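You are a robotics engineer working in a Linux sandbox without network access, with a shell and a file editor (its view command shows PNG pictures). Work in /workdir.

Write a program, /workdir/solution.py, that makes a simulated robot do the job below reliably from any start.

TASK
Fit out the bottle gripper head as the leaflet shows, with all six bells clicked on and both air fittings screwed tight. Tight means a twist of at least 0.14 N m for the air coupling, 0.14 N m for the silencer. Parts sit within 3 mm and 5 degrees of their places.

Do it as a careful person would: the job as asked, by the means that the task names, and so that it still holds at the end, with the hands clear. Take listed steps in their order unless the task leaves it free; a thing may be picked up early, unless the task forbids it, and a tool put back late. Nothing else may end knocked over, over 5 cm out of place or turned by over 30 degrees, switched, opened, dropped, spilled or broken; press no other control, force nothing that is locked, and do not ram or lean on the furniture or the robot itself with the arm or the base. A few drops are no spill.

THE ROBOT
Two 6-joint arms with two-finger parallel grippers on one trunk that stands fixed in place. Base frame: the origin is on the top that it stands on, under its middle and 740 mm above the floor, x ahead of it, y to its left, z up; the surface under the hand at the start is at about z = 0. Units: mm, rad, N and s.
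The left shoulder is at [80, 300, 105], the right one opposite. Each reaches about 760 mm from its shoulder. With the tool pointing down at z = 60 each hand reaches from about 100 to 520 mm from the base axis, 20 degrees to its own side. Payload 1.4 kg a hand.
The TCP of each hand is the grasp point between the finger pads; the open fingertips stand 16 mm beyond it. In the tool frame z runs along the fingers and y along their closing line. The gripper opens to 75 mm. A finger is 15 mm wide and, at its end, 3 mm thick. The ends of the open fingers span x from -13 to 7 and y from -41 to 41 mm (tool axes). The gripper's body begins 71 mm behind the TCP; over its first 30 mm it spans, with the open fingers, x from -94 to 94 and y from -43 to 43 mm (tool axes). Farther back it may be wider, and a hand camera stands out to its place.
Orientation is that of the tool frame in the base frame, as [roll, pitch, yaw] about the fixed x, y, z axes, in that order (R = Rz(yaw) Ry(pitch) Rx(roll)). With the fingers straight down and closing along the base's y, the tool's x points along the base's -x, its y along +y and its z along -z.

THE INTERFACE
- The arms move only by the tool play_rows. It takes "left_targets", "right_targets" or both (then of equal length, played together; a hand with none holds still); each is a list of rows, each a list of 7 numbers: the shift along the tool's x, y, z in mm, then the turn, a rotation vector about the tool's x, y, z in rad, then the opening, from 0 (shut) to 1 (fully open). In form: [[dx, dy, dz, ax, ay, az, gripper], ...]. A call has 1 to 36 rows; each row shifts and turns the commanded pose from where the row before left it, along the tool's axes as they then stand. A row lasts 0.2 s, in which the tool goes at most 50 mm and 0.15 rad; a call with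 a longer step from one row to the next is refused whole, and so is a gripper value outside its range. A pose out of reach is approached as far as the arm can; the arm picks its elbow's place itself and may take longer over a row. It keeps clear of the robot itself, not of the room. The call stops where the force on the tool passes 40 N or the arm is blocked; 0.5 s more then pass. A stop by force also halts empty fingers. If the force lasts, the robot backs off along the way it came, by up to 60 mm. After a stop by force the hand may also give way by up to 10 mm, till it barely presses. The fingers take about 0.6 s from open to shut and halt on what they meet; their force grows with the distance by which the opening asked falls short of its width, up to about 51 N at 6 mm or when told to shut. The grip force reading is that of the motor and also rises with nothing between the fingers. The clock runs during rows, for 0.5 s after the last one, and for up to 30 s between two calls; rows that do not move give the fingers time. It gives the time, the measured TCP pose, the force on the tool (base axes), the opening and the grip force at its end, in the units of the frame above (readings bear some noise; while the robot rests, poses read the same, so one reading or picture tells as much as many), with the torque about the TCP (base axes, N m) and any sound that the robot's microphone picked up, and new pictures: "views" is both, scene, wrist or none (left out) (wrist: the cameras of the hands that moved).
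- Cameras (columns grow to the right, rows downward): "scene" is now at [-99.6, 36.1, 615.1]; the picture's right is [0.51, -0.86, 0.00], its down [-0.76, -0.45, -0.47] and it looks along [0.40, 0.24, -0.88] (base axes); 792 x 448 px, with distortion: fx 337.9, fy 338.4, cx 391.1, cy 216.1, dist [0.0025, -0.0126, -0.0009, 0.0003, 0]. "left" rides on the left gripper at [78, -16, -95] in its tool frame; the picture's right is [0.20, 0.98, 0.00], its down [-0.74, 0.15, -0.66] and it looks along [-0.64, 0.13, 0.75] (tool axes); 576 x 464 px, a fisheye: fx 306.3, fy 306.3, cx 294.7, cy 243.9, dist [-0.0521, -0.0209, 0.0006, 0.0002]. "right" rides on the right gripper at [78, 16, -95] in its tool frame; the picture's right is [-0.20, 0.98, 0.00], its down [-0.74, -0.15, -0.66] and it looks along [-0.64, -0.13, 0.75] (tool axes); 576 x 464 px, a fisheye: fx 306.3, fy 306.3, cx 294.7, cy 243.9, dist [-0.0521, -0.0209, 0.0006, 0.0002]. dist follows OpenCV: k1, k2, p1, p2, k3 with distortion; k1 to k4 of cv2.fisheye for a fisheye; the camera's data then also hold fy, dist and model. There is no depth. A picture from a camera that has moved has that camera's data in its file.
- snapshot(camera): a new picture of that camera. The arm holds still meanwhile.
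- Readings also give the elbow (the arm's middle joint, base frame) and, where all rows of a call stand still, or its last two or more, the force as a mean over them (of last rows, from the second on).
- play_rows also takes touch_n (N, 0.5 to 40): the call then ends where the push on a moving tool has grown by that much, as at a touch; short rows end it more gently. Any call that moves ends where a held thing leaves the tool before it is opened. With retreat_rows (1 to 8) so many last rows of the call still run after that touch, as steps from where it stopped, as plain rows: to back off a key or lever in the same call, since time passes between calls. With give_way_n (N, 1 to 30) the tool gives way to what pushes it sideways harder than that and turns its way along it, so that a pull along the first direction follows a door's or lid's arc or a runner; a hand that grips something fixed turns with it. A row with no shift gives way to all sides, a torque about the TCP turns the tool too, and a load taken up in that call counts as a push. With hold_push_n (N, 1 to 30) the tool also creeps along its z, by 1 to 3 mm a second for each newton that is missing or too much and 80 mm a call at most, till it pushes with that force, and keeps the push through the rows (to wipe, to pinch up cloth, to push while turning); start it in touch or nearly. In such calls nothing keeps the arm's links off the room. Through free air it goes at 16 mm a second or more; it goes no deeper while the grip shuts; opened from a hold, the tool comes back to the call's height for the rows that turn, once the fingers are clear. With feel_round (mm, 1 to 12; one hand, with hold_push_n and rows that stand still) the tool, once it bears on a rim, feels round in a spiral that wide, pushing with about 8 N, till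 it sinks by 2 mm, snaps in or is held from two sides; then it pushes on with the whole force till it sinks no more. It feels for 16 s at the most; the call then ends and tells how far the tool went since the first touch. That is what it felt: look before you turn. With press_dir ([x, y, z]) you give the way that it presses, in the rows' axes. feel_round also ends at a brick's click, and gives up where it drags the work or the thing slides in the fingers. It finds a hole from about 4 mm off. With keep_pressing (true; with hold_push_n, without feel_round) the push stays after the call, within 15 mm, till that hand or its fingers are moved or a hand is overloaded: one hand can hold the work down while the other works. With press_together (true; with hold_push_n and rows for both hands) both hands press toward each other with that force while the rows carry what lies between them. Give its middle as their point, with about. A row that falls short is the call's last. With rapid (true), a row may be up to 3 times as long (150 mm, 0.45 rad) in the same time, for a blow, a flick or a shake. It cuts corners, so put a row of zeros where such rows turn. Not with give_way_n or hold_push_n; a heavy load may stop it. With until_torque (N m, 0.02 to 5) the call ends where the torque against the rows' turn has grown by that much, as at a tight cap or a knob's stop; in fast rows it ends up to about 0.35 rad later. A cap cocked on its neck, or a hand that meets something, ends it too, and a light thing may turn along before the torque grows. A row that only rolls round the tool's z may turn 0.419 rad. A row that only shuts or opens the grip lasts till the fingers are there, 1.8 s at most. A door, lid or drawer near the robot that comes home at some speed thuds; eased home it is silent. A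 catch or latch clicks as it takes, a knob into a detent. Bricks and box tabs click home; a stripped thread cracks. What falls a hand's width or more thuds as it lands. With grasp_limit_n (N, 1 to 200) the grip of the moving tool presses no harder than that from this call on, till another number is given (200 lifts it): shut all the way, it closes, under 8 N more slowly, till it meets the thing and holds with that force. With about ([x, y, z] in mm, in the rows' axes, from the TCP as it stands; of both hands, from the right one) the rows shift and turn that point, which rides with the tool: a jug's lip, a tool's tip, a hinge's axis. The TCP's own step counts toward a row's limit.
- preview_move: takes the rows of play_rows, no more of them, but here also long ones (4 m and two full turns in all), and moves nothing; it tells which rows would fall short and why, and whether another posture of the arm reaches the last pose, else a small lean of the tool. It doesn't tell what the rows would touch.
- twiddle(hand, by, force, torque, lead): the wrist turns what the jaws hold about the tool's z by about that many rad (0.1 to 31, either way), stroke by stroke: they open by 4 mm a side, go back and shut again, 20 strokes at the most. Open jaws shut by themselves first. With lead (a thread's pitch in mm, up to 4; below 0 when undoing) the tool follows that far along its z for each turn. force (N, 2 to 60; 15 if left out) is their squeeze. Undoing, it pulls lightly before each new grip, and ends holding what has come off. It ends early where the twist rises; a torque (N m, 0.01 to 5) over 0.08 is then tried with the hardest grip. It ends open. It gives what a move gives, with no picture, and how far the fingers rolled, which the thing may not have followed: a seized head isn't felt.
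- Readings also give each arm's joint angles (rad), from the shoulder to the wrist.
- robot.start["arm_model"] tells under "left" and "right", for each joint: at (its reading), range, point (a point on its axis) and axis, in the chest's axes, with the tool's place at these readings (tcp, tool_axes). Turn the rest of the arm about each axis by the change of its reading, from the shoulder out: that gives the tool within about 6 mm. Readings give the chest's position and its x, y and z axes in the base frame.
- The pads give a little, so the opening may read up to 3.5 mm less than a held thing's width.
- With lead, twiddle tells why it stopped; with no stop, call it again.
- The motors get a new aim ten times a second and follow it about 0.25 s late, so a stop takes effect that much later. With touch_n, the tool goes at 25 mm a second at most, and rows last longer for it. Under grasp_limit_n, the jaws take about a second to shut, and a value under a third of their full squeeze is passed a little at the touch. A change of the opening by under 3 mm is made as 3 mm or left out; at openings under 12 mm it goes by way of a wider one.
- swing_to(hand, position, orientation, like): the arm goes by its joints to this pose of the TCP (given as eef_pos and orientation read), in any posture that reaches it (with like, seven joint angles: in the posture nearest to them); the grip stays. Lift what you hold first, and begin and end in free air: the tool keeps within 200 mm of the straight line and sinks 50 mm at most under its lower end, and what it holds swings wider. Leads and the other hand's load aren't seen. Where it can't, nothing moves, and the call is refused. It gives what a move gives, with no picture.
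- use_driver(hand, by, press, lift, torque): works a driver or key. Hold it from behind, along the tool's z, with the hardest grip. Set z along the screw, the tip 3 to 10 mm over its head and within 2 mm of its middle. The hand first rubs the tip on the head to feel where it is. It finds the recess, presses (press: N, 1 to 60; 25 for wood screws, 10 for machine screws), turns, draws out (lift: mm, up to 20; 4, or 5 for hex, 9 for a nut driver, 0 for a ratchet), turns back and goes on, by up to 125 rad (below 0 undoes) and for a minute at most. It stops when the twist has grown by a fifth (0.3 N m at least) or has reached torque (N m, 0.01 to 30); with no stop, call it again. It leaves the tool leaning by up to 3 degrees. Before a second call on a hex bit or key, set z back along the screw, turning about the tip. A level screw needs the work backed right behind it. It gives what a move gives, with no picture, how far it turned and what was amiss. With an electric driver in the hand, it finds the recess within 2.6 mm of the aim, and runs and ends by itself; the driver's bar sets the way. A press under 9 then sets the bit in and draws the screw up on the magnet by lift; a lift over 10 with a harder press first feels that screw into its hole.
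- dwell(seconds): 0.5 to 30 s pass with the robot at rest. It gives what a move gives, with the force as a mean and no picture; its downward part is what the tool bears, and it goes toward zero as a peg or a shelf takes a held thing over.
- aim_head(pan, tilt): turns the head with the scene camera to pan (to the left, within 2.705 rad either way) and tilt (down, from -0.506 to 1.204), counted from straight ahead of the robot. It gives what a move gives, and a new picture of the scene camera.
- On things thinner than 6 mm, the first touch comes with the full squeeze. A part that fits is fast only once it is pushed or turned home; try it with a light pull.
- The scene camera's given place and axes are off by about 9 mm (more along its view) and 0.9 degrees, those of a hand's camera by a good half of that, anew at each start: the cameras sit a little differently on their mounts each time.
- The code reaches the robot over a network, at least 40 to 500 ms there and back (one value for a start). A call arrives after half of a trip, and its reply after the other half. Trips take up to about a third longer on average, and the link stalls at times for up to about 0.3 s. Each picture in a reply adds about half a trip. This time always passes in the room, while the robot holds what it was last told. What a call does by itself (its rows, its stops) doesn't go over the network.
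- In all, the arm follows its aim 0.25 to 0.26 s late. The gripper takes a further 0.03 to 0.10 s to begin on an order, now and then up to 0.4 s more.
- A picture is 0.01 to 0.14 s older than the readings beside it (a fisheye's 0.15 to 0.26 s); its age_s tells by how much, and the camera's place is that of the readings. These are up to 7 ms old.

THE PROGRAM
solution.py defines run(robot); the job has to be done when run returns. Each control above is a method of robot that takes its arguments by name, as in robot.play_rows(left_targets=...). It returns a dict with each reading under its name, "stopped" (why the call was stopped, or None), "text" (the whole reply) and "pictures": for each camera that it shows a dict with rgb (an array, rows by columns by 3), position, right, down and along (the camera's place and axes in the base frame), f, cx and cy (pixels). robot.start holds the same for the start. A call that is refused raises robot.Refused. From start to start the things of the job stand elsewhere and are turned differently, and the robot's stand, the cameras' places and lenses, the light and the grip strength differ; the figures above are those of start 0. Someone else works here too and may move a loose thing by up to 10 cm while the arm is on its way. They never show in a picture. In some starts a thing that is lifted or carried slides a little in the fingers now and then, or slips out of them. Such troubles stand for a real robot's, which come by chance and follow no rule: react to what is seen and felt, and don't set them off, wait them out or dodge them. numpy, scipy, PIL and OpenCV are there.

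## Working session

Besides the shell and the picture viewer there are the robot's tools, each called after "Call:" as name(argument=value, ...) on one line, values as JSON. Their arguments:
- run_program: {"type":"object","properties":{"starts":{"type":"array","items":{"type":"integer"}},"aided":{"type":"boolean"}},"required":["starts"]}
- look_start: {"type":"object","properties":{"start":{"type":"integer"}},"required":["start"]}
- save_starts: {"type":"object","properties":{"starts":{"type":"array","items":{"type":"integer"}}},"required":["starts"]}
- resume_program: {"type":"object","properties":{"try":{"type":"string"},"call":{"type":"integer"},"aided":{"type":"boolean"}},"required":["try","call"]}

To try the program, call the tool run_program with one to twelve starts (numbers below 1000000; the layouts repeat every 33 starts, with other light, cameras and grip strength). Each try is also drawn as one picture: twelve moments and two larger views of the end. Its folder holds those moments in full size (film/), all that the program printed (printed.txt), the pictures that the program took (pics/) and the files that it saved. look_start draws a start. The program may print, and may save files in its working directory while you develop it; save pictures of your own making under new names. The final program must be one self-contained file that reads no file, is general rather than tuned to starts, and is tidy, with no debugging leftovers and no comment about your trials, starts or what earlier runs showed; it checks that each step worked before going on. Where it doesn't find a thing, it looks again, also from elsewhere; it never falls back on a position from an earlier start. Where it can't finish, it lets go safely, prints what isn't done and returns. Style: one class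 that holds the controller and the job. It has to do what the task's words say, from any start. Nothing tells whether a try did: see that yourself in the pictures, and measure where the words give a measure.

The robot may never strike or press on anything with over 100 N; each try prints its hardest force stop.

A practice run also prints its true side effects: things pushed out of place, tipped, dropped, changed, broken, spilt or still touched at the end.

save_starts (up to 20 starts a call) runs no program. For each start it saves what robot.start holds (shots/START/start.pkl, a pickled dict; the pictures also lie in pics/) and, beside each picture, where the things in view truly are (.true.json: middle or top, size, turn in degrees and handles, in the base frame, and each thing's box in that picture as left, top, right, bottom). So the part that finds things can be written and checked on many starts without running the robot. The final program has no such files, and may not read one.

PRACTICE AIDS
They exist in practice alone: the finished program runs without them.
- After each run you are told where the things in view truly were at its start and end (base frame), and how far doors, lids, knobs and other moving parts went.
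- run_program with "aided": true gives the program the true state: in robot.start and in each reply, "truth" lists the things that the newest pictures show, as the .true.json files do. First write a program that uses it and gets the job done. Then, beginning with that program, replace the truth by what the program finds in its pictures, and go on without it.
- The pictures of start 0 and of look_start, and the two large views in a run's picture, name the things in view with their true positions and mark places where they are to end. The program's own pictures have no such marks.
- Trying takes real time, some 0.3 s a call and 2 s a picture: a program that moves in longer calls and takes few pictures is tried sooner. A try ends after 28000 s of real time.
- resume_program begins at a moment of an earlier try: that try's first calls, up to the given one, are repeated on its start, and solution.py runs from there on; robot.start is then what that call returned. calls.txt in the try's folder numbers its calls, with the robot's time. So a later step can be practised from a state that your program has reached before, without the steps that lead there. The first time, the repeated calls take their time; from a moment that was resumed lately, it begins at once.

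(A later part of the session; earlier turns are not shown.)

```bash
cd /workdir; cat src/d_room.py
```

```text
# ---------------------------------------------------------------- room to move


def finger_at(z):
    """The back edge and the thickness of a finger at some tool z."""
    return [np.interp(-z, -FINGER[:, 0], FINGER[:, k]) for k in (1, 2)]


def gripper_balls(hand, width):
    """Balls (x, y, z, r) in the tool's frame that fill the fingers, their housing and the camera."""
    balls = []
    for z, count in ((14, 3), (8, 3), (1, 4), (-8, 4), (-18, 4), (-30, 4), (-42, 4), (-55, 4)):
        back, thickness = finger_at(z)
        r = thickness / 2
        balls += [(x, s * (width / 2 + r), z, r) for x in np.linspace(back + r, FINGER_FRONT - r, count) for s in (1, -1)]
    balls += [(x, y, -84, 17) for x in np.linspace(-77, -4, 4) for y in (-29, 0, 29)]
    balls += [(x, -SIDE[hand] * y, z, r) for x, y, z, r in ((85, 16, -103, 18), (55, 11, -111, 12), (25, 6, -117, 12))]
    return np.array(balls + [(-44, 0, -130, 38), (-44, 0, -166, 40)], float)


def part_balls(kind):
    points = np.vstack([ring[::2] for ring in hoops(kind, 2.0)])
    return np.column_stack([points, np.full(len(points), 3.5)])


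def moved(T, balls):
    centres = carry(T, balls[:, :3])
    return np.concatenate([centres, np.broadcast_to(balls[:, 3:], centres.shape[:-1] + (1,))], -1)


def arm_balls(hand, q, shares=(0.5, 0.75, 1.0)):
    """Balls (..., n, 4) round the wrist's motor and at these shares of the forearm; negative ones on the upper arm."""
    base, elbow, pitch, wrist = links(hand, q)[:4]
    centres = [elbow[..., 3] + abs(t) * ((pitch if t > 0 else base) - elbow)[..., 3] for t in shares]
    balls = np.stack(centres + [wrist @ [-55, 0, 0, 1]], -2)
    balls[..., 3] = 45
    return balls


def part_posts(kind, T):
    """Posts (x, y, r, top) that hold a part."""
    if standing(T):
        tubes = [(0, 0, z1, r) for body in SHAPE[kind] for r, _, _, z1 in body.tubes]
        return moved(T, np.array(tubes, float))[:, [0, 1, 3, 2]]
    radius, height = PART[kind].radius, PART[kind].height
    posts = moved(T, np.array([(0, 0, z, radius + 2) for z in (0.15 * height, 0.5 * height, 0.85 * height)]))[:, [0, 1, 3, 2]]
    return posts + [0, 0, 0, radius]


def outside(*gaps):
    """Distance from a shape, given how far a point is beyond each of its faces; negative inside."""
    return np.sqrt(sum(np.maximum(gap, 0) ** 2 for gap in gaps)) + np.minimum(np.max(np.broadcast_arrays(*gaps), 0), 0)


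def spacing(posts, others, balls):
    """The least distance between each set of balls (sets, n, 4) and some posts and other balls."""
    p, least = balls[..., :3].astype(np.float32), np.float32(999)
    low, high = p.min((0, 1)) - 90, p.max((0, 1)) + 90
    for x, y, radius, top in posts.astype(np.float32):
        if low[0] - radius < x < high[0] + radius and low[1] - radius < y < high[1] + radius and top > low[2]:
            least = np.minimum(least, outside(np.hypot(p[..., 0] - x, p[..., 1] - y) - radius, p[..., 2] - top))
    for ball in others.astype(np.float32):
        if ((low - ball[3] < ball[:3]) & (ball[:3] < high + ball[3])).all():
            least = np.minimum(least, np.linalg.norm(p - ball[:3], axis=-1) - ball[3] - 8)
    return (least - balls[..., 3]).min(-1)


def own_body(hand):
    """Posts and balls that fill the robot's feet, its mast and its other arm, parked."""
    feet = np.vstack([MAST_FOOT] + [ARM_FOOT + [*shoulder(side)[:2], 0, 0] for side in SIDE])
    return feet, np.vstack([MAST, arm_balls("left" if hand == "right" else "right", PARKED, (-1, -0.7, -0.35, 0, 0.35))])


def body_gap(hand, q, opening):
    """How far the robot, which goes by its readings, takes its hand and forearm to be from its own body."""
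    bulk = moved(links(hand, q)[-1], gripper_balls(hand, opening)[-25:])
    return spacing(*own_body(hand), np.concatenate([bulk, arm_balls(hand, q)], -2))


def clearance(room, balls):
    """The least distance between each set of balls (sets, n, 4) and the things in the room. The table
    counts only for the large balls, since fingertips and parts are meant to come down to it."""
    balls = balls.astype(np.float32)
    p, r = balls[..., :3], balls[..., 3]
    x, y, z = np.moveaxis(carry(inverse(room.plate), p), -1, 0)
    least = np.minimum(outside(abs(x) - PLATE_HALF[0], abs(y) - PLATE_HALF[1], z - PLATE_TOP), np.where(r > 5, z, 99))
    least = np.minimum(least, BENCH[1, 0] - x)
    x, y, z = np.moveaxis(carry(inverse(room.leaflet), p), -1, 0)
    sine, cosine = np.sin(LEAFLET_LEAN), np.cos(LEAFLET_LEAN)
    least = np.minimum(least, np.max([z * sine - x * cosine, abs(y) - LEAFLET_HALF, z - LEAFLET_LENGTH * cosine,
                                      x - LEAFLET_LENGTH * sine - 30], 0) - 6)
    return np.minimum((least - r).min(-1), spacing(room.posts, room.balls, balls))


def bench_spots(plate, step, margin):
    """A grid of points on the bench."""
    xs, ys = (np.arange(low + margin, high - margin, step) for low, high in BENCH.T)
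    return carry(plate, [(x, y, 0) for x in xs for y in ys])


def inland(plate, points):
    """How far points are from the bench's edges."""
    at = carry(inverse(plate), points)[..., :2]
    return np.minimum(at - BENCH[0], BENCH[1] - at).min(-1)


def over_plate(plate, point):
    return (abs(carry(inverse(plate), point)[:2]) < PLATE_HALF).all()


def out_from_under(plate, point, radius):
    """The shift that takes a circle round this point clear of the plate's edge."""
    at = carry(inverse(plate), point)[:2]
    beyond = at - np.clip(at, -np.array(PLATE_HALF), PLATE_HALF)
    return plate[:3, :2] @ unit(beyond) * max(radius - np.linalg.norm(beyond), 0)


def leaning(yaw, lean):
    """Tool pose(s) with the pads' point at the origin, pointing down but for a lean toward yaw."""
    return hinge(2, yaw) @ hinge(1, np.pi - np.asarray(lean)) @ pose((0, 0, -PAD))


def between(A, B, step, turn=0.145):
    """Poses along the straight way from A to B, without A."""
    spin = twist(inverse(A) @ B)[3:]
    count = int(max(np.linalg.norm(B[:3, 3] - A[:3, 3]) / step, np.linalg.norm(spin) / turn)) + 1
    share = np.arange(1, count + 1)[:, None] / count
    poses = A @ pose(turn=share * spin)
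    poses[:, :3, 3] += share * (B[:3, 3] - A[:3, 3])
    return list(poses)


def joint_line(hand, a, b, step):
    """Joint angles along the straight way from a to b, a row apart, without a."""
    tools = links(hand, np.linspace(a, b, 21))[-1]
    steps = twist(inverse(tools[:-1]) @ tools[1:])
    count = int(20 * max(np.linalg.norm(steps[:, :3], axis=1).max() / step, np.linalg.norm(steps[:, 3:], axis=1).max() / 0.135)) + 1
    return np.linspace(a, b, count + 1)[1:]


def standing(T):
    return tilt(T) < 0.3


def grasp_for(kind, T):
    return PART[kind].upright if standing(T) else PART[kind].across


def wide_open(how):
    return min(how.width + 18, FULL_OPENING)


def barely_open(how):
    return max(how.width + 11, 23)


def odd_grasps(kind, T):
    """The grips for a cramped or far spot: a lying fitting may also be taken from end to end."""
    length = PART[kind].height
    return [grasp_for(kind, T)] + [grasp(length / 2, length)] * (kind in PORTS and not standing(T))


def grip_point(how, T):
    """Where the pads take part(s); high enough for the fingertips to clear the table."""
    return np.maximum((T @ [0, 0, how.height, 1])[..., :3], (-np.inf, -np.inf, 12))


def on_flange(kind, T, tools):
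    """Which tool poses would shut the fingers on the flange of a pin."""
    edges = [(x, 6.4, z) for z in range(-40, 16, 2) for x in (FINGER_FRONT, finger_at(z)[0])]
    x, y, z = np.moveaxis(carry(inverse(T) @ tools.reshape(-1, 4, 4), edges), -1, 0)
    return (kind == "pin") & ((z < 5.5) & (np.hypot(x, y) < 20)).any(1).reshape(tools.shape[:-2])


def standing_grips(hand, kind, yaws, leans):
    """Tool pose(s) for a part that stands at the origin."""
    how = PART[kind].upright
    return above(leaning(yaws, leans), how.height) @ pose((0, SIDE[hand] * how.aside, 0))


def lying_grips(kind, T, leans):
    """Tool poses (..., leans, 2) across the axis of lying part(s), from its top's side and from its foot's."""
    heading = np.arctan2(T[..., 1, 2], T[..., 0, 2])[..., None, None] + [np.pi, 0]
    tools = leaning(heading, np.asarray(leans)[:, None])
    tools[..., :3, 3] += grip_point(PART[kind].across, T)[..., None, None, :]
    return tools


def set_downs(kind, in_hand, spots, yaws, attitude):
    """Tool poses (spots, yaws), turned like attitude but for their yaw, at which a held part just touches the table."""
    tools = hinge(2, yaws) @ attitude + np.zeros((len(spots), 1, 1, 1))
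    part_pose = tools @ in_hand
    tools[..., :2, 3] += spots[:, None, :2] - (part_pose @ [0, 0, PART[kind].across.height, 1])[..., :2]
    tools[..., 2, 3] -= carry(attitude @ in_hand, np.vstack(hoops(kind)))[:, 2].min()
    return tools


def errand(cost, hand, thing, how, grip, goal, place=None, opening=None):
    """A plan to carry a thing from one tool pose to another: to a place on the plate, or to the table."""
    return Record(cost=cost, hand=hand, thing=thing, how=how, grip=grip, goal=goal, place=place, opening=opening or wide_open(how))
```

```bash
cd /workdir; cat src/e_job.py
```

```text
# ---------------------------------------------------------------- the job


class Job:
    """The controller of both arms, what it knows of the table, and the leaflet's steps.

    A step that goes amiss raises RuntimeError; the part is then let go, looked for and tried again."""

    def __init__(self, robot):
        self.robot, self.reply = robot, robot.start
        self.errors = {hand: ARM_MEAN.copy() for hand in SIDE}
        self.doubt = {hand: np.diag(ARM_SPREAD ** 2) for hand in SIDE}
        self.sightings = {hand: [] for hand in SIDE}
        self.opening = {hand: FULL_OPENING for hand in SIDE}
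        self.barred = {hand: [] for hand in SIDE}
        self.head_error = np.eye(4)
        self.plate = self.leaflet = self.spots = self.unseen = None
        self.working = self.held = self.last_taken = None
        self.calibrated, self.things, self.stages, self.fitted = [], [], [0] * 6, []
        self.snapped = self.troubled = False
        self.random = np.random.default_rng(0)

    # ------------------------------------------------------------ moving

    def reading(self, hand):
        return pose(self.reply[hand + "_eef_pos"], Rotation.from_euler("xyz", self.reply[hand + "_orientation"]).as_rotvec())

    def angles(self, hand):
        read = np.delete(self.reply[hand + "_joint angles"], 2)
        exact = joints(hand, self.reading(hand))
        return exact if abs(exact - read).max() < 0.03 else read

    def tool(self, hand):
        """Where the tool truly is."""
        return true_tool(hand, self.angles(hand), self.errors[hand])

    def aim(self, hand, T):
        """The joint readings at which the tool truly has the pose(s) T."""
        true = joints(hand, inverse(footing(hand, self.errors[hand])) @ T)
        return true - sagging(hand, true - self.errors[hand][:6], self.errors[hand])

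    def play(self, hand, poses=(), rest=0, **options):
        """Plays rows through poses as the arm reads them, then rests; tells why it stopped, if it did."""
        path = [self.reading(hand), *poses]
        steps = [twist(inverse(A) @ B) for A, B in zip(path, path[1:])] + [np.zeros(6)] * rest
        rows = [[*step.tolist(), self.opening[hand] / FULL_OPENING] for step in steps]
        for first in range(0, len(rows), 36):
            self.reply = self.robot.play_rows(**{hand + "_targets": rows[first:first + 36]}, **options)
            self.snapped |= "snap" in str(self.reply.get("heard"))
            if self.reply["stopped"]:
                return self.reply["stopped"]
        if "would meet" in self.reply["text"] and np.linalg.norm((self.reading(hand) - path[-1])[:3, 3]) > 5:
            self.barred[hand].append(joints(hand, path[-1]))
            raise RuntimeError("the robot is in its own way")

    def glide(self, hand, targets, step=25.0, **options):
        """Goes through true poses in straight lines, slowly when the arm is stretched; tells why it stopped, if it did."""
        q = self.aim(hand, np.array(targets))
        if leeway(q).min() < 0:
            raise RuntimeError("a pose is out of reach")
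        poses, step = [self.reading(hand)], min(step, 4 + 100 * min(slack(q).min(), slack(self.angles(hand))))
        for T in links(hand, q)[-1]:
            poses += between(poses[-1], T, step)
        return self.play(hand, poses[1:], **options)

    def move(self, hand, targets, step=25.0):
        """Glides through free air."""
        if self.glide(hand, targets, step):
            raise RuntimeError("a move was stopped: " + self.reply["stopped"])

    def settle(self, hand, T, tolerance=0.6):
        """Makes up for what the soft joints fall short of a pose."""
        for _ in range(4):
            miss = twist(inverse(self.tool(hand)) @ T)
            if max(np.linalg.norm(miss[:3]), 50 * np.linalg.norm(miss[3:])) > tolerance:
                self.move(hand, [T])

    def grip(self, hand, opening, squeeze=200):
        """Opens or shuts the fingers and tells how wide they stand."""
        self.opening[hand] = min(opening, FULL_OPENING)
        self.play(hand, rest=1, grasp_limit_n=squeeze)
        return self.reply[hand + "_width"]

    def rise(self, hand):
        """Lifts the tool to its cruising height."""
        T = self.tool(hand)
        if T[2, 3] < CRUISING - 10:
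            self.move(hand, self.ascents(hand, T[None], 0, 0.04)[0, 3:], 35)

    def swing(self, hand, goal):
        """Goes to joint angles at cruising height: straight, or tucked in where something is in the way."""
        self.rise(hand)
        start = self.angles(hand)
        first, last = (np.r_[q[0], TUCKED[1:5], q[5]] for q in (start, goal))
        routes = [[goal], [(start + goal + first + last) / 4, goal], [(first + last) / 2, goal], [first, last, goal]]
        best, room = None, None if self.leaflet is None else self.room(hand)
        for route in routes if room else routes[-1:]:
            q = np.vstack([joint_line(hand, a, b, 27 if self.held else 44) for a, b in zip([start] + route, route)])
            gap = np.inf
            if room:
                balls = self.balls(hand, true_tool(hand, q, self.errors[hand]), q)
                gap = min(clearance(room, balls).min(), (balls[..., 2] - balls[..., 3]).min() - 55)
            if best is None or gap > best[0] + 2:
                best = gap, q
            if gap > 18:
                break
        if self.play(hand, links(hand, best[1])[-1]):
            raise RuntimeError("a swing was stopped: " + self.reply["stopped"])

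    def park(self):
        if self.working:
            self.swing(self.working, PARKED)
            self.working = None

    def take_over(self, hand):
        """Lets this hand work, calibrated, with the other one out of the way."""
        if self.working != hand:
            self.park()
            self.working = hand
        if hand not in self.calibrated:
            self.calibrate(hand)
            self.calibrated.append(hand)

    def approach(self, hand, T, straight, level):
        """Goes over a pose and comes down to one of the levels of its ascent."""
        path = self.ascents(hand, T[None], straight)[0]
        self.swing(hand, self.aim(hand, path[-1]))
        self.move(hand, path[level:-1][::-1], 30)

    # ------------------------------------------------------------ room to move

    def room(self, hand, *without, socket=None):
        """What this hand has to keep clear of, leaving out some loose things and one socket or port."""
        on_plate = [*FEET]
        for place, stage in zip(SOCKETS, self.stages):
            if place is not socket:
                on_plate += [(*place[:2], 23, RIM_TOP)] + [(*place[:2], r, top) for r, top in ((7, 70), (19, 73), (27, 96))[:stage]]
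        on_plate += [(*place[:2], 16, 88 if kind in self.fitted else STUD_TOP) for kind, place in PORTS.items() if place is not socket]
        posts = np.array(on_plate, float)
        posts[:, :2] = posts[:, :2] @ self.plate[:2, :2].T + self.plate[:2, 3]
        loose = [part_posts(thing.kind, thing.pose) for thing in self.things if not any(thing is w for w in without)]
        shift = np.r_[self.errors[hand][6:8], 0, 0]
        feet, body = own_body(hand)
        return Record(plate=self.plate, leaflet=self.leaflet, posts=np.vstack([posts, feet + shift, *loose]),
                      balls=body + shift, socket=socket)

    def balls(self, hand, T, q, opening=None, loaded=True):
        """The hand, what it holds and its forearm, at tool poses and joint angles."""
        own = gripper_balls(hand, max(self.opening[hand], self.reply[hand + "_width"]) if opening is None else opening)
        if self.held and loaded:
            own = np.vstack([own, moved(self.held.pose, part_balls(self.held.kind))])
        return np.concatenate([moved(T, own), arm_balls(hand, q)], -2)

    def ascents(self, hand, T, straight, margin=LEEWAY):
        """Six levels from each tool pose up to cruising height: three straight up, the others drawn
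        in or out, or leant outward, as far as the arm demands."""
        z = T[:, 2, 3]
        look, top = np.maximum(LOOKING - z, straight), np.maximum(CRUISING - z, straight)
        path = np.repeat(T[:, None], 6, 1)
        path[:, :, 2, 3] += np.column_stack([0 * z, 0 * z + straight / 2, 0 * z + straight, look, (look + top) / 2, top])
        inward = unit((shoulder(hand) - T[:, :3, 3]) * [1, 1, 0])
        which, level = np.nonzero(np.broadcast_to(np.arange(6) > 2, path.shape[:2]))
        margin += 0.04
        for _ in range(16):
            q = self.aim(hand, path[which, level])
            far, bent = slack(q) < margin, q[:, 3] > JOINT_HIGH[3] - margin
            near = elbow_room(q) < margin
            turn = pose(turn=0.06 * bent[:, None] * np.cross((0, 0, 1), inward[which]))
            path[which, level, :3, :3] = turn[:, :3, :3] @ path[which, level, :3, :3]
            path[which, level, :3, 3] += 10 * (1 * (far & ~bent) - near)[:, None] * inward[which]
            which, level = which[far | bent | near], level[far | bent | near]
            if not len(which):
                break
        return path

    def rate(self, hand, T, opening, room, straight, caution=1.0):
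        """The cost of coming down to each tool pose; infinite where there is no reach or no room."""
        cost = np.full(len(T), np.inf)
        near = np.flatnonzero(leeway(self.aim(hand, T)) > caution * LEEWAY)
        if len(near):
            path = self.ascents(hand, T[near], straight)
            q = self.aim(hand, path.reshape(-1, 4, 4)).reshape(-1, 6, 6)
            reached = leeway(q).min(1) > caution * LEEWAY
            for posture in self.barred[hand]:
                reached &= np.linalg.norm((q - posture) * [1, 1, 1, 0.5, 0.5, 0.3], axis=2).min(1) > 0.15
            near, path, q = near[reached], path[reached], q[reached]
        if len(near):
            balls = self.balls(hand, path.reshape(-1, 4, 4), q.reshape(-1, 6), opening, room.socket is None)
            gap = clearance(room, balls).reshape(-1, 6).min(1)
            lean = np.arccos(-T[near, 2, 2].clip(-1, 1)) * np.sign(-T[near, 2, 0])
            cramped = np.where(gap > 4 * caution - 1, np.maximum(27 / (abs(gap) + 2) - 1.5, 0), np.inf)
            gap = body_gap(hand, q[:, ::2].reshape(-1, 6), opening).reshape(-1, 3).min(1)
            hugging = np.where(gap > 33 * caution - 10, np.maximum(40 - gap, 0) / 5, np.inf)
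            cost[near] = (cramped ** 2 + hugging ** 2 + ((lean - 0.12) / 0.35) ** 2
                          + (np.maximum(0.3 - leeway(q[:, :3]).min(1), 0) / 0.15) ** 2
                          + (q[:, 0, 5] / 1.8) ** 2 + ((q[:, 0, 4] - np.pi / 2) / 0.6) ** 2)
        return cost

    # ------------------------------------------------------------ seeing

    def plate_edges(self):
        return plate_model(self.stages, self.fitted)

    def look(self, hand):
        """A picture of this hand's camera, with the fingers taken out."""
        self.play(hand, rest=1, views="wrist")
        view, width = develop(self.reply["pictures"][hand]), self.reply[hand + "_width"]
        view.hand, view.angles = hand, self.angles(hand)
        if not self.held and sum(s.angles is None for s in self.sightings[hand]) < 6:
            fit = locate(view, finger_model(width), inverse(camera_mount(hand, self.errors[hand])), spread(4.5, 0.4))
            if fit and fit.score > 0.8:
                self.learn(hand, None, fit)
        view.pose = self.tool(hand) @ camera_mount(hand, self.errors[hand])
        cover_gripper(view, self.tool(hand), width)
        return view

    def see_plate(self, view):
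        """Finds the plate in a hand camera's picture, learns from it, and gives its pose as seen from there."""
        hand, free = view.hand, view.free.copy()
        if self.held:
            cover_part(view.free, view, self.held.kind, self.tool(hand) @ self.held.pose, 5)

        def expected(errors):
            return inverse(true_tool(hand, view.angles, errors) @ camera_mount(hand, errors)) @ self.plate

        guess, lever = expected(self.errors[hand]), inverse(self.plate) @ self.tool(hand)
        J = np.column_stack([twist(inverse(guess) @ expected(self.errors[hand] + 1e-4 * d)) / 1e-4 for d in np.eye(22)])
        covariance = 2 * J @ self.doubt[hand] @ J.T + seen_from(lever, spread(1.2, 0.35))
        fit = locate(view, self.plate_edges(), guess, covariance)
        view.free = free
        if not fit or fit.count < 120 or fit.score < 0.5 or fit.surprise > 6:
            return None
        self.learn(hand, view.angles, fit, seen_from(lever, spread(0.35, 0.1)))
        view.pose = self.tool(hand) @ camera_mount(hand, self.errors[hand])
        return view.pose @ fit.pose

    def learn(self, hand, angles, fit, noise=spread(0.5, 0.3)):
        """Adds a sighting of the plate at these joint angles, or of the fingers, and fits the arm's errors anew."""
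        covariance = inverse(fit.information + inverse(spread(30, 10)))
        self.sightings[hand].append(Record(angles=angles, undo=inverse(fit.pose @ untwist(covariance @ fit.pull)),
                                           whiten=inverse(np.linalg.cholesky(covariance + noise))))
        sightings = self.sightings[hand]
        of_plate = np.array([s.angles is not None for s in sightings])
        q = np.array([PARKED if s.angles is None else s.angles for s in sightings])
        undo, whiten = np.array([s.undo for s in sightings]), np.array([s.whiten for s in sightings])

        def misses(x):
            errors = ARM_MEAN + x * ARM_SPREAD
            in_tool = np.where(of_plate[:, None, None], inverse(true_tool(hand, q, errors)) @ self.plate, np.eye(4))
            return np.einsum("nij,nj->ni", whiten, twist(undo @ inverse(camera_mount(hand, errors)) @ in_tool))

        x = (self.errors[hand] - ARM_MEAN) / ARM_SPREAD
        for robust in (0, 1, 1):
            r = misses(x)
            J = np.stack([(misses(x + 1e-3 * d) - r) / 1e-3 for d in np.eye(22)], -1)
            weight = 1 / (1 + robust * (r ** 2).sum(1) / 15)
            normal = np.einsum("n,nij,nik->jk", weight, J, J) + np.eye(22)
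            x = x - np.linalg.solve(normal, np.einsum("n,nij,ni->j", weight, J, r) + x)
        self.errors[hand], self.doubt[hand] = ARM_MEAN + x * ARM_SPREAD, inverse(normal) * np.outer(ARM_SPREAD, ARM_SPREAD)

    def outlooks(self, hand, spot, farthest, lowest):
        """Random postures in which the camera has a free view of a spot, and its distances."""
        bearing = -SIDE[hand] * np.arctan2(*(spot - shoulder(hand))[1::-1])
        q = self.random.uniform((bearing - 1.2, -0.9, 0.5, 0.3, 0.9, -1.9), (bearing + 1.2, 1.2, 2.7, 1.38, 2.25, 1.9), (90000, 6))
        T = true_tool(hand, q, self.errors[hand])
        cameras, room = T @ camera_mount(hand, self.errors[hand]), self.room(hand)
        x, y, z = np.einsum("nij,ni->jn", cameras[:, :3, :3], spot - cameras[:, :3, 3])
        usable = np.flatnonzero((abs(x) < 0.35 * z) & (abs(y + 0.38 * z) < 0.25 * z) & (z < farthest) & (leeway(q) > 0.15)
                                & (T[:, 2, 3] > lowest) & (T[:, 2, 2] < -0.72))
        if len(usable):
            usable = usable[clearance(room, self.balls(hand, T[usable], q[usable])) > 35]
        usable = [k for k in usable if not blocked(room, spot[None], cameras[k, :3, 3])[0]]
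        return q[usable], z[usable]

    def calibrate(self, hand):
        """Looks at the plate from postures as unlike each other as may be."""
        found = [self.outlooks(hand, spot, 420, CRUISING - 5) for spot in carry(self.plate, [(0, y, 100) for y in (-80, 0, 80)])]
        q, distance = map(np.concatenate, zip(*found))
        novelty, seen = 1 / (1 + abs(q[:, 5]) + abs(q[:, 4] - np.pi / 2)), 0
        for turn in range(12 if len(q) else 0):
            best = np.argmax(novelty / (distance + 50) ** 1.3)
            self.swing(hand, q[best])
            view = self.look(hand)
            if self.see_plate(view) is not None:
                seen += 1
                self.survey(view)
            if seen == 6:
                return
            apart = np.linalg.norm((q - q[best]) * [1.5, 1, 1, 1, 1.5, 0.7], axis=1)
            novelty = np.minimum(novelty, apart) if turn else apart
        raise RuntimeError(f"the {hand} hand's camera does not find the plate")

    def overlook(self, pan, pitch=1.1):
        """A picture of the scene camera, with the arms taken out, set right by the plate where that shows."""
        self.reply = self.robot.aim_head(pan=float(pan), tilt=pitch)
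        view = develop(self.reply["pictures"]["scene"])
        given, view.hand = view.pose, None
        view.pose = given @ self.head_error
        for hand in SIDE:
            cover_balls(view, arm_balls(hand, self.angles(hand), np.linspace(-1.4, 1.1, 21)))
            cover_balls(view, moved(self.tool(hand), gripper_balls(hand, FULL_OPENING)))
        cover_balls(view, MAST[:14])
        if self.plate is None:
            fit = find_plate(view)
            if fit and fit.score > 0.55:
                T = given @ fit.pose
                self.plate = hinge(2, np.arctan2(T[1, 0], T[0, 0]), T[:3, 3] * [1, 1, 0])
        else:
            fit = locate(view, self.plate_edges(), inverse(view.pose) @ self.plate, spread(4, 0.4))
        if fit and fit.score > 0.55 and fit.count > 300:
            view.pose = self.plate @ inverse(fit.pose)
            self.head_error = inverse(given) @ view.pose
        return view

    def find_workplace(self):
        """Parks both arms and finds the plate, the leaflet and the parts."""
        for self.working in SIDE:
            self.swing(self.working, PARKED)
        self.working = None
        for pan in self.reply["head pan, tilt"][0], 0.0, 0.6, -0.6, 1.2, -1.2:
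            view = self.overlook(pan, 0.95)
            fit = self.plate is not None and find_leaflet(view, self.plate)
            if fit and fit.score > 0.5:
                self.leaflet = view.pose @ fit.pose
                spots = bench_spots(self.plate, 35, 30) + [0, 0, 20]
                spots = spots[clearance(self.room("left"), np.insert(spots, 3, 0, 1)[:, None]) > 12]
                self.spots = np.vstack([spots, carry(self.plate, [(0, y, 70) for y in (-124, -41, 41, 124)])])
                self.unseen = np.ones(len(self.spots))
                self.survey(view)
                return
        raise RuntimeError("the plate and its leaflet are not to be seen")

    def survey(self, view):
        """Brings the list of loose things up to date with what a picture shows."""
        free, eye = view.free.copy(), view.pose[:3, 3]
        self.blank_out(view)
        view.patches, view.reach = colour_masks(view), 400 if view.hand else 1200
        coloured = np.any(list(view.patches.values()), 0)
        uv = pixels(view, self.spots)
        shown = np.all([lookup(view.free, uv + nudge) for nudge in product((8, -8), repeat=2)], 0)
        shown &= (np.linalg.norm(self.spots - eye, axis=1) < view.reach) & ~blocked(self.room("left"), self.spots, eye)
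        self.unseen[shown] *= 0.25
        for place, mask in product(PORTS.values(), view.patches.values()):
            cover(mask, pixels(view, carry(self.plate, place + hoops("sleeve")[0] * [1, 1, 6] + [0, 0, 26])), 2)
        doubted = []
        for thing in sorted(self.things, key=lambda thing: np.linalg.norm(thing.pose[:3, 3] - eye)):
            height, radius = PART[thing.kind].mark
            mark = carry(thing.pose, (0, 0, height))
            uv = pixels(view, mark + self.random.uniform(-0.5, 0.5, (60, 3)) * radius)
            shown, room = lookup(view.free, uv), self.room("left", thing)
            if np.linalg.norm(mark - eye) < view.reach and shown.mean() >= 0.5:
                fit = fit_part(view, thing.kind, thing.pose, whereabouts(thing.kind, thing.pose, 6), room)
                if fit and fit.score > 0.6:
                    self.note(view, thing, fit.pose)
                elif shown.all() and not blocked(room, mark[None], eye)[0]:
                    doubted.append((thing, mark, not lookup(coloured, uv).any()))
        for kind in "bell", "coupling", "sleeve", "pin", "silencer":
            for _ in range(2):
                if not sum(self.discover(view, kind, centre, area) for centre, area in blobs(view.patches[kind], 15)):
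                    break
        for thing, mark, gone in doubted:
            if gone or self.missing(thing.kind) < 0:
                self.forget(thing)
                self.suspect(mark, 130)
        view.free = free

    def blank_out(self, view):
        """Takes the leaflet, the mounted parts and the held one out of a picture."""
        board = carry(self.leaflet, leaflet_corners())
        board = np.vstack([np.linspace(board[k], board[k - 1], 12) for k in range(4)])
        ahead = carry(inverse(view.pose), board)[:, 2] > 0
        if ahead.sum() > 2:
            cv2.fillPoly(view.free.view(np.uint8), [np.rint(pixels(view, board[ahead])).astype(np.int32)], 0)
        held = [(self.held.kind, self.tool(self.working) @ self.held.pose)] if self.held else []
        for kind, T in self.mounted() + held:
            if carry(inverse(view.pose), T[:3, 3])[2] > 0:
                cover_part(view.free, view, kind, T, 4)

    def note(self, view, thing, T):
        """Takes in a sighting of a thing, unless it has been seen there from much closer."""
        distance = np.linalg.norm((T - view.pose)[:3, 3])
        if distance < 1.5 * thing.distance or np.linalg.norm((T - thing.pose)[:3, 3]) > 12:
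            thing.pose, thing.distance = T, distance
        self.unseen[np.linalg.norm(self.spots - middle(thing), axis=1) < PART[thing.kind].radius + 15] = 0
        for mask in view.patches.values():
            cover_part(mask, view, thing.kind, T)

    def discover(self, view, kind, centre, area):
        """Tries a coloured patch for a part. One that has gone astray may also lie on the plate or lean on something."""
        height, radius = PART[kind].mark
        mark, astray = ground(view, centre, height)[0], self.last_taken and self.missing(kind) > 0
        distance = np.linalg.norm(mark - view.pose[:3, 3])
        share = area / (np.pi * (view.focal[0] * radius / distance) ** 2)
        if not (distance < view.reach and 0.12 < share < 8 and inland(self.plate, mark) > 0):
            return False
        if over_plate(self.plate, mark) and not astray:
            return False
        twin = min(self.things, key=lambda thing: np.linalg.norm(middle(thing) - mark), default=None)
        room = self.room("left", twin if twin and twin.kind == kind else None)
        fit = share > 0.3 and identify(view, kind, centre, 5 + 0.4 * radius * max(share - 1, 0), room)
        if astray and view.hand and distance < 300 and not (fit and fit.score > 0.72):
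            anyhow = tumbled(view, kind, centre, room)
            say('  tumbled', kind, fit and fit.score, anyhow and (anyhow.score, anyhow.pose[:3, 3], np.degrees(tilt(anyhow.pose))))  #dev
            fit = anyhow if anyhow and anyhow.score > max(0.72, fit.score + 0.2 if fit else 0) else fit
        if fit and fit.score > 0.62:
            new = Record(kind=kind, pose=fit.pose, distance=np.inf)
            same = [thing for thing in self.things if thing.kind == kind and np.linalg.norm(middle(thing) - middle(new)) < 28]
            new.tries = max((thing.tries for thing in same), default=0)
            self.forget(*same)
            self.things.append(new)
            self.note(view, new, fit.pose)
            return True
        if self.missing(kind) > 0 and not (twin and np.linalg.norm(middle(twin) - mark) < 25):
            self.suspect(mark, 40, 2.0)
            self.suspect(ground(view, centre, 70)[0], 45, 2.0 * bool(astray))
        return False

    def forget(self, *gone):
        self.things = [thing for thing in self.things if not any(thing is other for other in gone)]

    def suspect(self, point, radius, urge=1.0):
        """Marks the bench round a point as worth a look."""
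        near = np.linalg.norm((self.spots - point)[:, :2], axis=1) < radius
        self.unseen[near] = np.maximum(self.unseen[near], urge)

    def mounted(self):
        """Kind and pose of all that sits on the plate."""
        places = [(kind, place) for place, stage in zip(SOCKETS, self.stages) for kind in LAYERS[:stage]]
        places += [(kind, PORTS[kind]) for kind in self.fitted]
        return [(kind, self.plate @ pose(place + [0, 0, PART[kind].seat])) for kind, place in places]

    def missing(self, kind):
        """How many parts of this kind are neither mounted, nor held, nor known to be loose."""
        needed = sum(stage <= LAYERS.index(kind) for stage in self.stages) if kind in LAYERS else kind not in self.fitted
        return needed - sum(thing.kind == kind for thing in [*self.things, self.held] if thing)

    def vantage(self, spot):
        """A picture of a spot, taken by the nearer hand that gets a free view of it."""
        hands = sorted(SIDE, key=lambda hand: np.linalg.norm(spot - shoulder(hand)) - 150 * (hand == self.working))
        for hand, lowest in product(hands, (CRUISING - 5, 90)):
            q, distance = self.outlooks(hand, spot, 370, lowest)
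            if len(q):
                self.take_over(hand)
                self.swing(hand, q[np.argmin(distance / 100 + abs(q[:, 5]) / 2 + abs(q[:, 4] - np.pi / 2))])
                return self.look(hand)

    def inspect(self, spot):
        view = self.vantage(spot)
        if view:
            self.survey(view)

    def search(self):
        """Looks for parts that are not accounted for, where the bench has been seen least: from above,
        then with the hands' cameras."""
        apart = np.linalg.norm(self.spots[:, None] - self.spots, axis=2)
        pans, inspected = [], np.zeros(len(self.spots), bool)
        for _ in range(30):
            self.unseen[inspected] = 0
            if self.unseen.max() < 0.3 or all(self.missing(kind) <= 0 for kind in PART):
                return
            k = np.argmax(self.unseen * (np.exp(-(apart / 70) ** 2) @ self.unseen + 10 * self.unseen))
            pan = np.clip(np.arctan2(self.spots[k, 1], self.spots[k, 0] + 160), -1.3, 1.3)
            say('search', self.spots[k].round(), self.unseen[k], {k: self.missing(k) for k in PART if self.missing(k)})  #dev
            if all(abs(pan - other) > 0.7 for other in pans):
                pans.append(pan)
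                self.survey(self.overlook(pan))
            else:
                self.inspect(self.spots[k])
                inspected |= apart[k] < 55
```

```bash
cd /workdir; cat src/f_job.py
```

```text
    def holding(self, hand):
        width = self.reply[hand + "_width"]
        return width > self.opening[hand] + 2 or width > 1.2 and self.reply[hand + "_finger_force"] > 2.5

    def see_held(self, view):
        """Measures how the part lies in the fingers; it may have slid or swung since it was gripped."""
        kind, tool = self.held.kind, self.tool(view.hand)
        pads = inverse(self.held.pose) @ pose((0, 0, PAD))

        def fit(swing, covariance):
            T = tool @ hinge(1, swing, (0, 0, PAD)) @ inverse(pads)
            return fit_part(view, kind, T, seen_from(pads, covariance), squash=self.held.how.squash)

        firm = fit(0, spread(0.8, 0.6))
        fits = [firm, fit(0, spread([4, 1, 4], [1.5, 7, 2]))]
        if not any(fit and fit.score > 0.55 for fit in fits):
            fits += [fit(swing, spread([6, 1, 6], [1.5, 7, 2])) for swing in np.arange(-4, 5) * 0.3]
        best = max(filter(None, fits), key=lambda fit: fit.score + 0.05 * (fit is firm), default=None)
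        say('  held', [f and round(float(f.score), 2) for f in fits], best and twist(inverse(pads) @ inverse(self.held.pose) @ inverse(tool) @ best.pose @ pads) * [1, 1, 1, 57, 57, 57])  #dev
        if best and best.score >= 0.45:
            self.held.pose = inverse(tool) @ right_way_up(view, kind, best.pose)

    # ------------------------------------------------------------ planning

    def cheapest(self, hand, T, opening, room, ruled_out=False):
        """For grips (..., choices, 4, 4): the cost and tool pose of the best choice."""
        cost = np.where(ruled_out, np.inf, self.rate(hand, T.reshape(-1, 4, 4), opening, room, 14).reshape(T.shape[:-2]))
        return cost.min(-1), np.take_along_axis(T, cost.argmin(-1)[..., None, None, None], -3)[..., 0, :, :]

    def grips(self, hand, thing):
        """For each lean, the cost and tool pose of the best grip on a thing; a finger fits into a bore only leaning outward."""
        how = grasp_for(thing.kind, thing.pose)
        if standing(thing.pose):
            T = pose(thing.pose[:3, 3]) @ standing_grips(hand, thing.kind, YAWS, LEANS[:, None])
        elif tilt(thing.pose) > 2.8:
            T = pose(grip_point(how, thing.pose)) @ leaning(YAWS, LEANS[:, None])
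        else:
            T = lying_grips(thing.kind, thing.pose, LEANS)
        cost, T = self.cheapest(hand, T, wide_open(how), self.room(hand, thing), on_flange(thing.kind, thing.pose, T))
        return np.where(how.aside * LEANS < 0, np.inf, cost) + 3 * (hand != self.working) + 4 * thing.tries, T

    def fits(self, hand, kind, place):
        """For each lean, the cost and tool pose of the best way to seat a part; a fitting needs room to turn."""
        facts = PART[kind]
        T = pose(carry(self.plate, place + [0, 0, facts.seat])) @ standing_grips(hand, kind, YAWS, LEANS[:, None])
        cost = self.rate(hand, T.reshape(-1, 4, 4), facts.upright.width + 10, self.room(hand, socket=place), facts.depth + 13)
        cost = cost.reshape(T.shape[:2])
        cost[(LEANS < -0.3) | (LEANS > 0.6) | (facts.upright.aside * LEANS < 0)] = np.inf
        if kind in PORTS:
            cost = np.min([np.mean([np.roll(cost, k, 1) for k in range(n + 1)], 0) + 24 / n for n in range(2, 8)], 0)
        return cost.min(1), T[np.arange(len(T)), cost.argmin(1)]

    def open_places(self, kind):
        if kind in PORTS:
            return [PORTS[kind]] * (kind not in self.fitted)
        return [place for place, stage in zip(SOCKETS, self.stages) if stage == LAYERS.index(kind)]

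    def free_spots(self, thing, hands, count=40):
        """Free places on the table for a thing that suit these hands best."""
        spots = bench_spots(self.plate, 25, 90)
        gap = clearance(self.room(hands[0], thing), np.insert(spots, 3, 0, 1)[:, None]) - PART[thing.kind].radius
        awkward = sum(abs(np.linalg.norm(spots - shoulder(hand), axis=1) - 370) for hand in hands)
        awkward -= 2 * np.minimum(gap, 90) + np.minimum(inland(self.plate, spots), 260)
        awkward -= 2 * np.minimum(np.linalg.norm(spots + [30, 0, 0], axis=1), 260)
        return spots[[k for k in np.argsort(awkward) if gap[k] > 20][:count]]

    def plan(self, kind):
        """The cheapest next carry for such a part: to its place if it can, or else to a better spot."""
        things = [thing for thing in self.things if thing.kind == kind]
        fits = {hand: [(place, *self.fits(hand, kind, place)) for place in self.open_places(kind)] for hand in SIDE}
        grips = [(hand, thing, *self.grips(hand, thing)) for thing in things for hand in SIDE]
        plans = []

        def best():
            return min((plan for plan in plans if np.isfinite(plan.cost)), key=lambda plan: plan.cost, default=None)

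        for hand, thing, cost, T in grips:
            for place, fit_cost, goal in fits[hand] if standing(thing.pose) else ():
                k = np.argmin(cost + fit_cost)
                total = cost[k] + fit_cost[k] - np.linalg.norm(goal[k, :3, 3] - shoulder(hand)) / 40
                plans.append(errand(total, hand, thing, PART[kind].upright, T[k], goal[k], place))
        if not best() or best().cost > 8:
            seating = {hand: np.min([cost for _, cost, _ in fits[hand]], 0) for hand in SIDE}
            for hand, thing, cost, T in sorted(grips, key=lambda grip: grip[2].min())[:2]:
                if np.isfinite(cost.min()):
                    plans += self.plans_aside(hand, thing, cost, T, seating)
        for way in self.plans_out, self.plans_clearing:
            for thing in sorted(things, key=lambda thing: thing.tries):
                if not best():
                    plans += way(thing)
        return best()

    def plans_aside(self, hand, thing, grip_cost, grip, seating):
        """Ways to set a thing down where it can be seated from; it is stood up if need be, or first laid ready for that."""
        kind, how, plans = thing.kind, grasp_for(thing.kind, thing.pose), []
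        mounter = min(SIDE, key=lambda other: seating[other].min())
        spots = self.free_spots(thing, [hand, mounter])
        onward = np.full(len(spots), 40.0)
        for other in SIDE:
            leans = np.isfinite(seating[other])
            if leans.any():
                yaws = np.arctan2(*(spots - shoulder(other))[:, 1::-1].T)[:, None, None] + [-1, -0.5, 0, 0.5, 1]
                T = pose(spots)[:, None, None] @ standing_grips(other, kind, yaws, LEANS[leans, None])
                cost = self.cheapest(other, T, wide_open(PART[kind].upright), self.room(other, thing))[0]
                onward = np.minimum(onward, (cost + seating[other][leans]).min(1))
        onward += 60 * (np.linalg.norm((spots - middle(thing))[:, :2], axis=1) < 40) * standing(thing.pose)
        room = self.room(hand, thing)
        ready = self.free_spots(thing, [hand])[:20]
        for k in [k for k in np.argsort(grip_cost) if np.isfinite(grip_cost[k])]:
            in_hand = inverse(grip[k]) @ thing.pose
            tilts = tilt(leaning(0.0, LEANS) @ in_hand)
            raising = leaning(0.0, LEANS[np.argmin(tilts)])
            if tilts.min() < (0.8 if kind == "pin" else 0.3):
                T = set_downs(kind, in_hand, spots, YAWS[::2], raising)
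                cost = self.rate(hand, T.reshape(-1, 4, 4), wide_open(how), room, 14).reshape(T.shape[:2]) + onward[:, None]
            elif len(plans) < 2 and tilts.min() < 2.1:
                T = set_downs(kind, in_hand, ready, YAWS, grip[k] if tilt(thing.pose) < 2.1 else raising)
                again = lying_grips(kind, T @ in_hand, LEANS[-1:])[:, :, 0, 0]
                cost = 50 + sum(self.rate(hand, A.reshape(-1, 4, 4), wide_open(how), room, 14) for A in (T, again))
            else:
                continue
            plans.append(errand(grip_cost[k] + cost.min(), hand, thing, how, grip[k], T.reshape(-1, 4, 4)[cost.argmin()]))
            if standing(thing.pose) and sum(np.isfinite(plan.cost) for plan in plans) == 2:
                break
        return plans

    def odd_grip(self, hand, thing, how, room):
        """The cost and tool pose of the best of many random grips: rolled, high, off-centre and barely open ones too."""
        draw, count, point = self.random.uniform, 100000, grip_point(how, thing.pose)
        if standing(thing.pose):
            yaw = np.arctan2(*(point - shoulder(hand))[1::-1]) + 2.3 * draw(-1, 1, count) ** 3
        else:
            yaw = np.arctan2(*thing.pose[1::-1, 2]) + np.pi / 2 * (how is not PART[thing.kind].across)
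            yaw += np.pi * (draw(size=count) > 0.5) + 0.3 * draw(-1, 1, count) ** 3
        roll, lift, shift = 0.65 * draw(-1, 1, count) ** 3, draw(0, 3, count), draw((-3, 0, -3), (6, 0, 0), (count, 3))
        T = leaning(yaw, draw(0.1 if how.aside else -0.8, 1.2, count)) @ hinge(2, roll, (0, SIDE[hand] * how.aside, 0)) @ pose(shift)
        T[:, :3, 3] += point + np.outer(lift, (0, 0, 1))
        q = self.aim(hand, T)
        some = np.flatnonzero(leeway(q) > 0.03)[:5000]
        some = some[~on_flange(thing.kind, thing.pose, T[some])]
        if len(some):
            some = some[clearance(room, self.balls(hand, T[some], q[some], barely_open(how))) > 0.6][:900]
        cost = self.rate(hand, T[some], barely_open(how), room, 10, 0.4) if len(some) else np.zeros(0)
        cost += (roll[some] / 0.12) ** 2 + lift[some] / 2 + ((shift[some] / 3) ** 2).sum(1)
        return (cost.min(), T[some[cost.argmin()]]) if len(some) else (np.inf, None)

    def plans_out(self, thing, keep_free=None):
        """Ways to draw a thing from a far or cramped spot, or from among some balls, to a free one."""
        plans = []
        for hand, how in product(SIDE, odd_grasps(thing.kind, thing.pose)):
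            room = self.room(hand, thing)
            grip_cost, grip = self.odd_grip(hand, thing, how, room)
            if np.isfinite(grip_cost):
                spots = self.free_spots(thing, [hand], 150)
                spots = spots[np.linalg.norm(spots - middle(thing), axis=1) > 70]
                if keep_free is not None:
                    spots = spots[(np.linalg.norm(spots[:, None] + [0, 0, 40] - keep_free[:, :3], axis=2) - keep_free[:, 3]).min(1) > 60]
                T = set_downs(thing.kind, inverse(grip) @ thing.pose, spots, YAWS, grip).reshape(-1, 4, 4)
                cost = self.rate(hand, T, barely_open(how), room, 10, 0.9) + np.repeat(np.arange(len(spots)) / 30, len(YAWS))
                plans += [errand(grip_cost + cost[k], hand, thing, how, grip, T[k], opening=barely_open(how)) for k in np.argsort(cost)[:1]]
        return plans

    def plans_clearing(self, thing):
        """Ways to move something that stands in the way to a thing."""
        plans = []
        for hand, how in product(SIDE, odd_grasps(thing.kind, thing.pose)):
            cost, grip = self.odd_grip(hand, thing, how, self.room(hand, *self.things))
            if np.isfinite(cost):
                path = self.ascents(hand, grip[None], 10)[0]
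                swept = self.balls(hand, path, self.aim(hand, path), wide_open(how)).reshape(-1, 4)
                for other in self.things:
                    gap = np.linalg.norm(swept[:, :3] - middle(other), axis=1) - swept[:, 3]
                    if other is not thing and gap.min() < 1.4 * PART[other.kind].radius + 5:
                        plans += self.plans_out(other, swept)
        return plans
```

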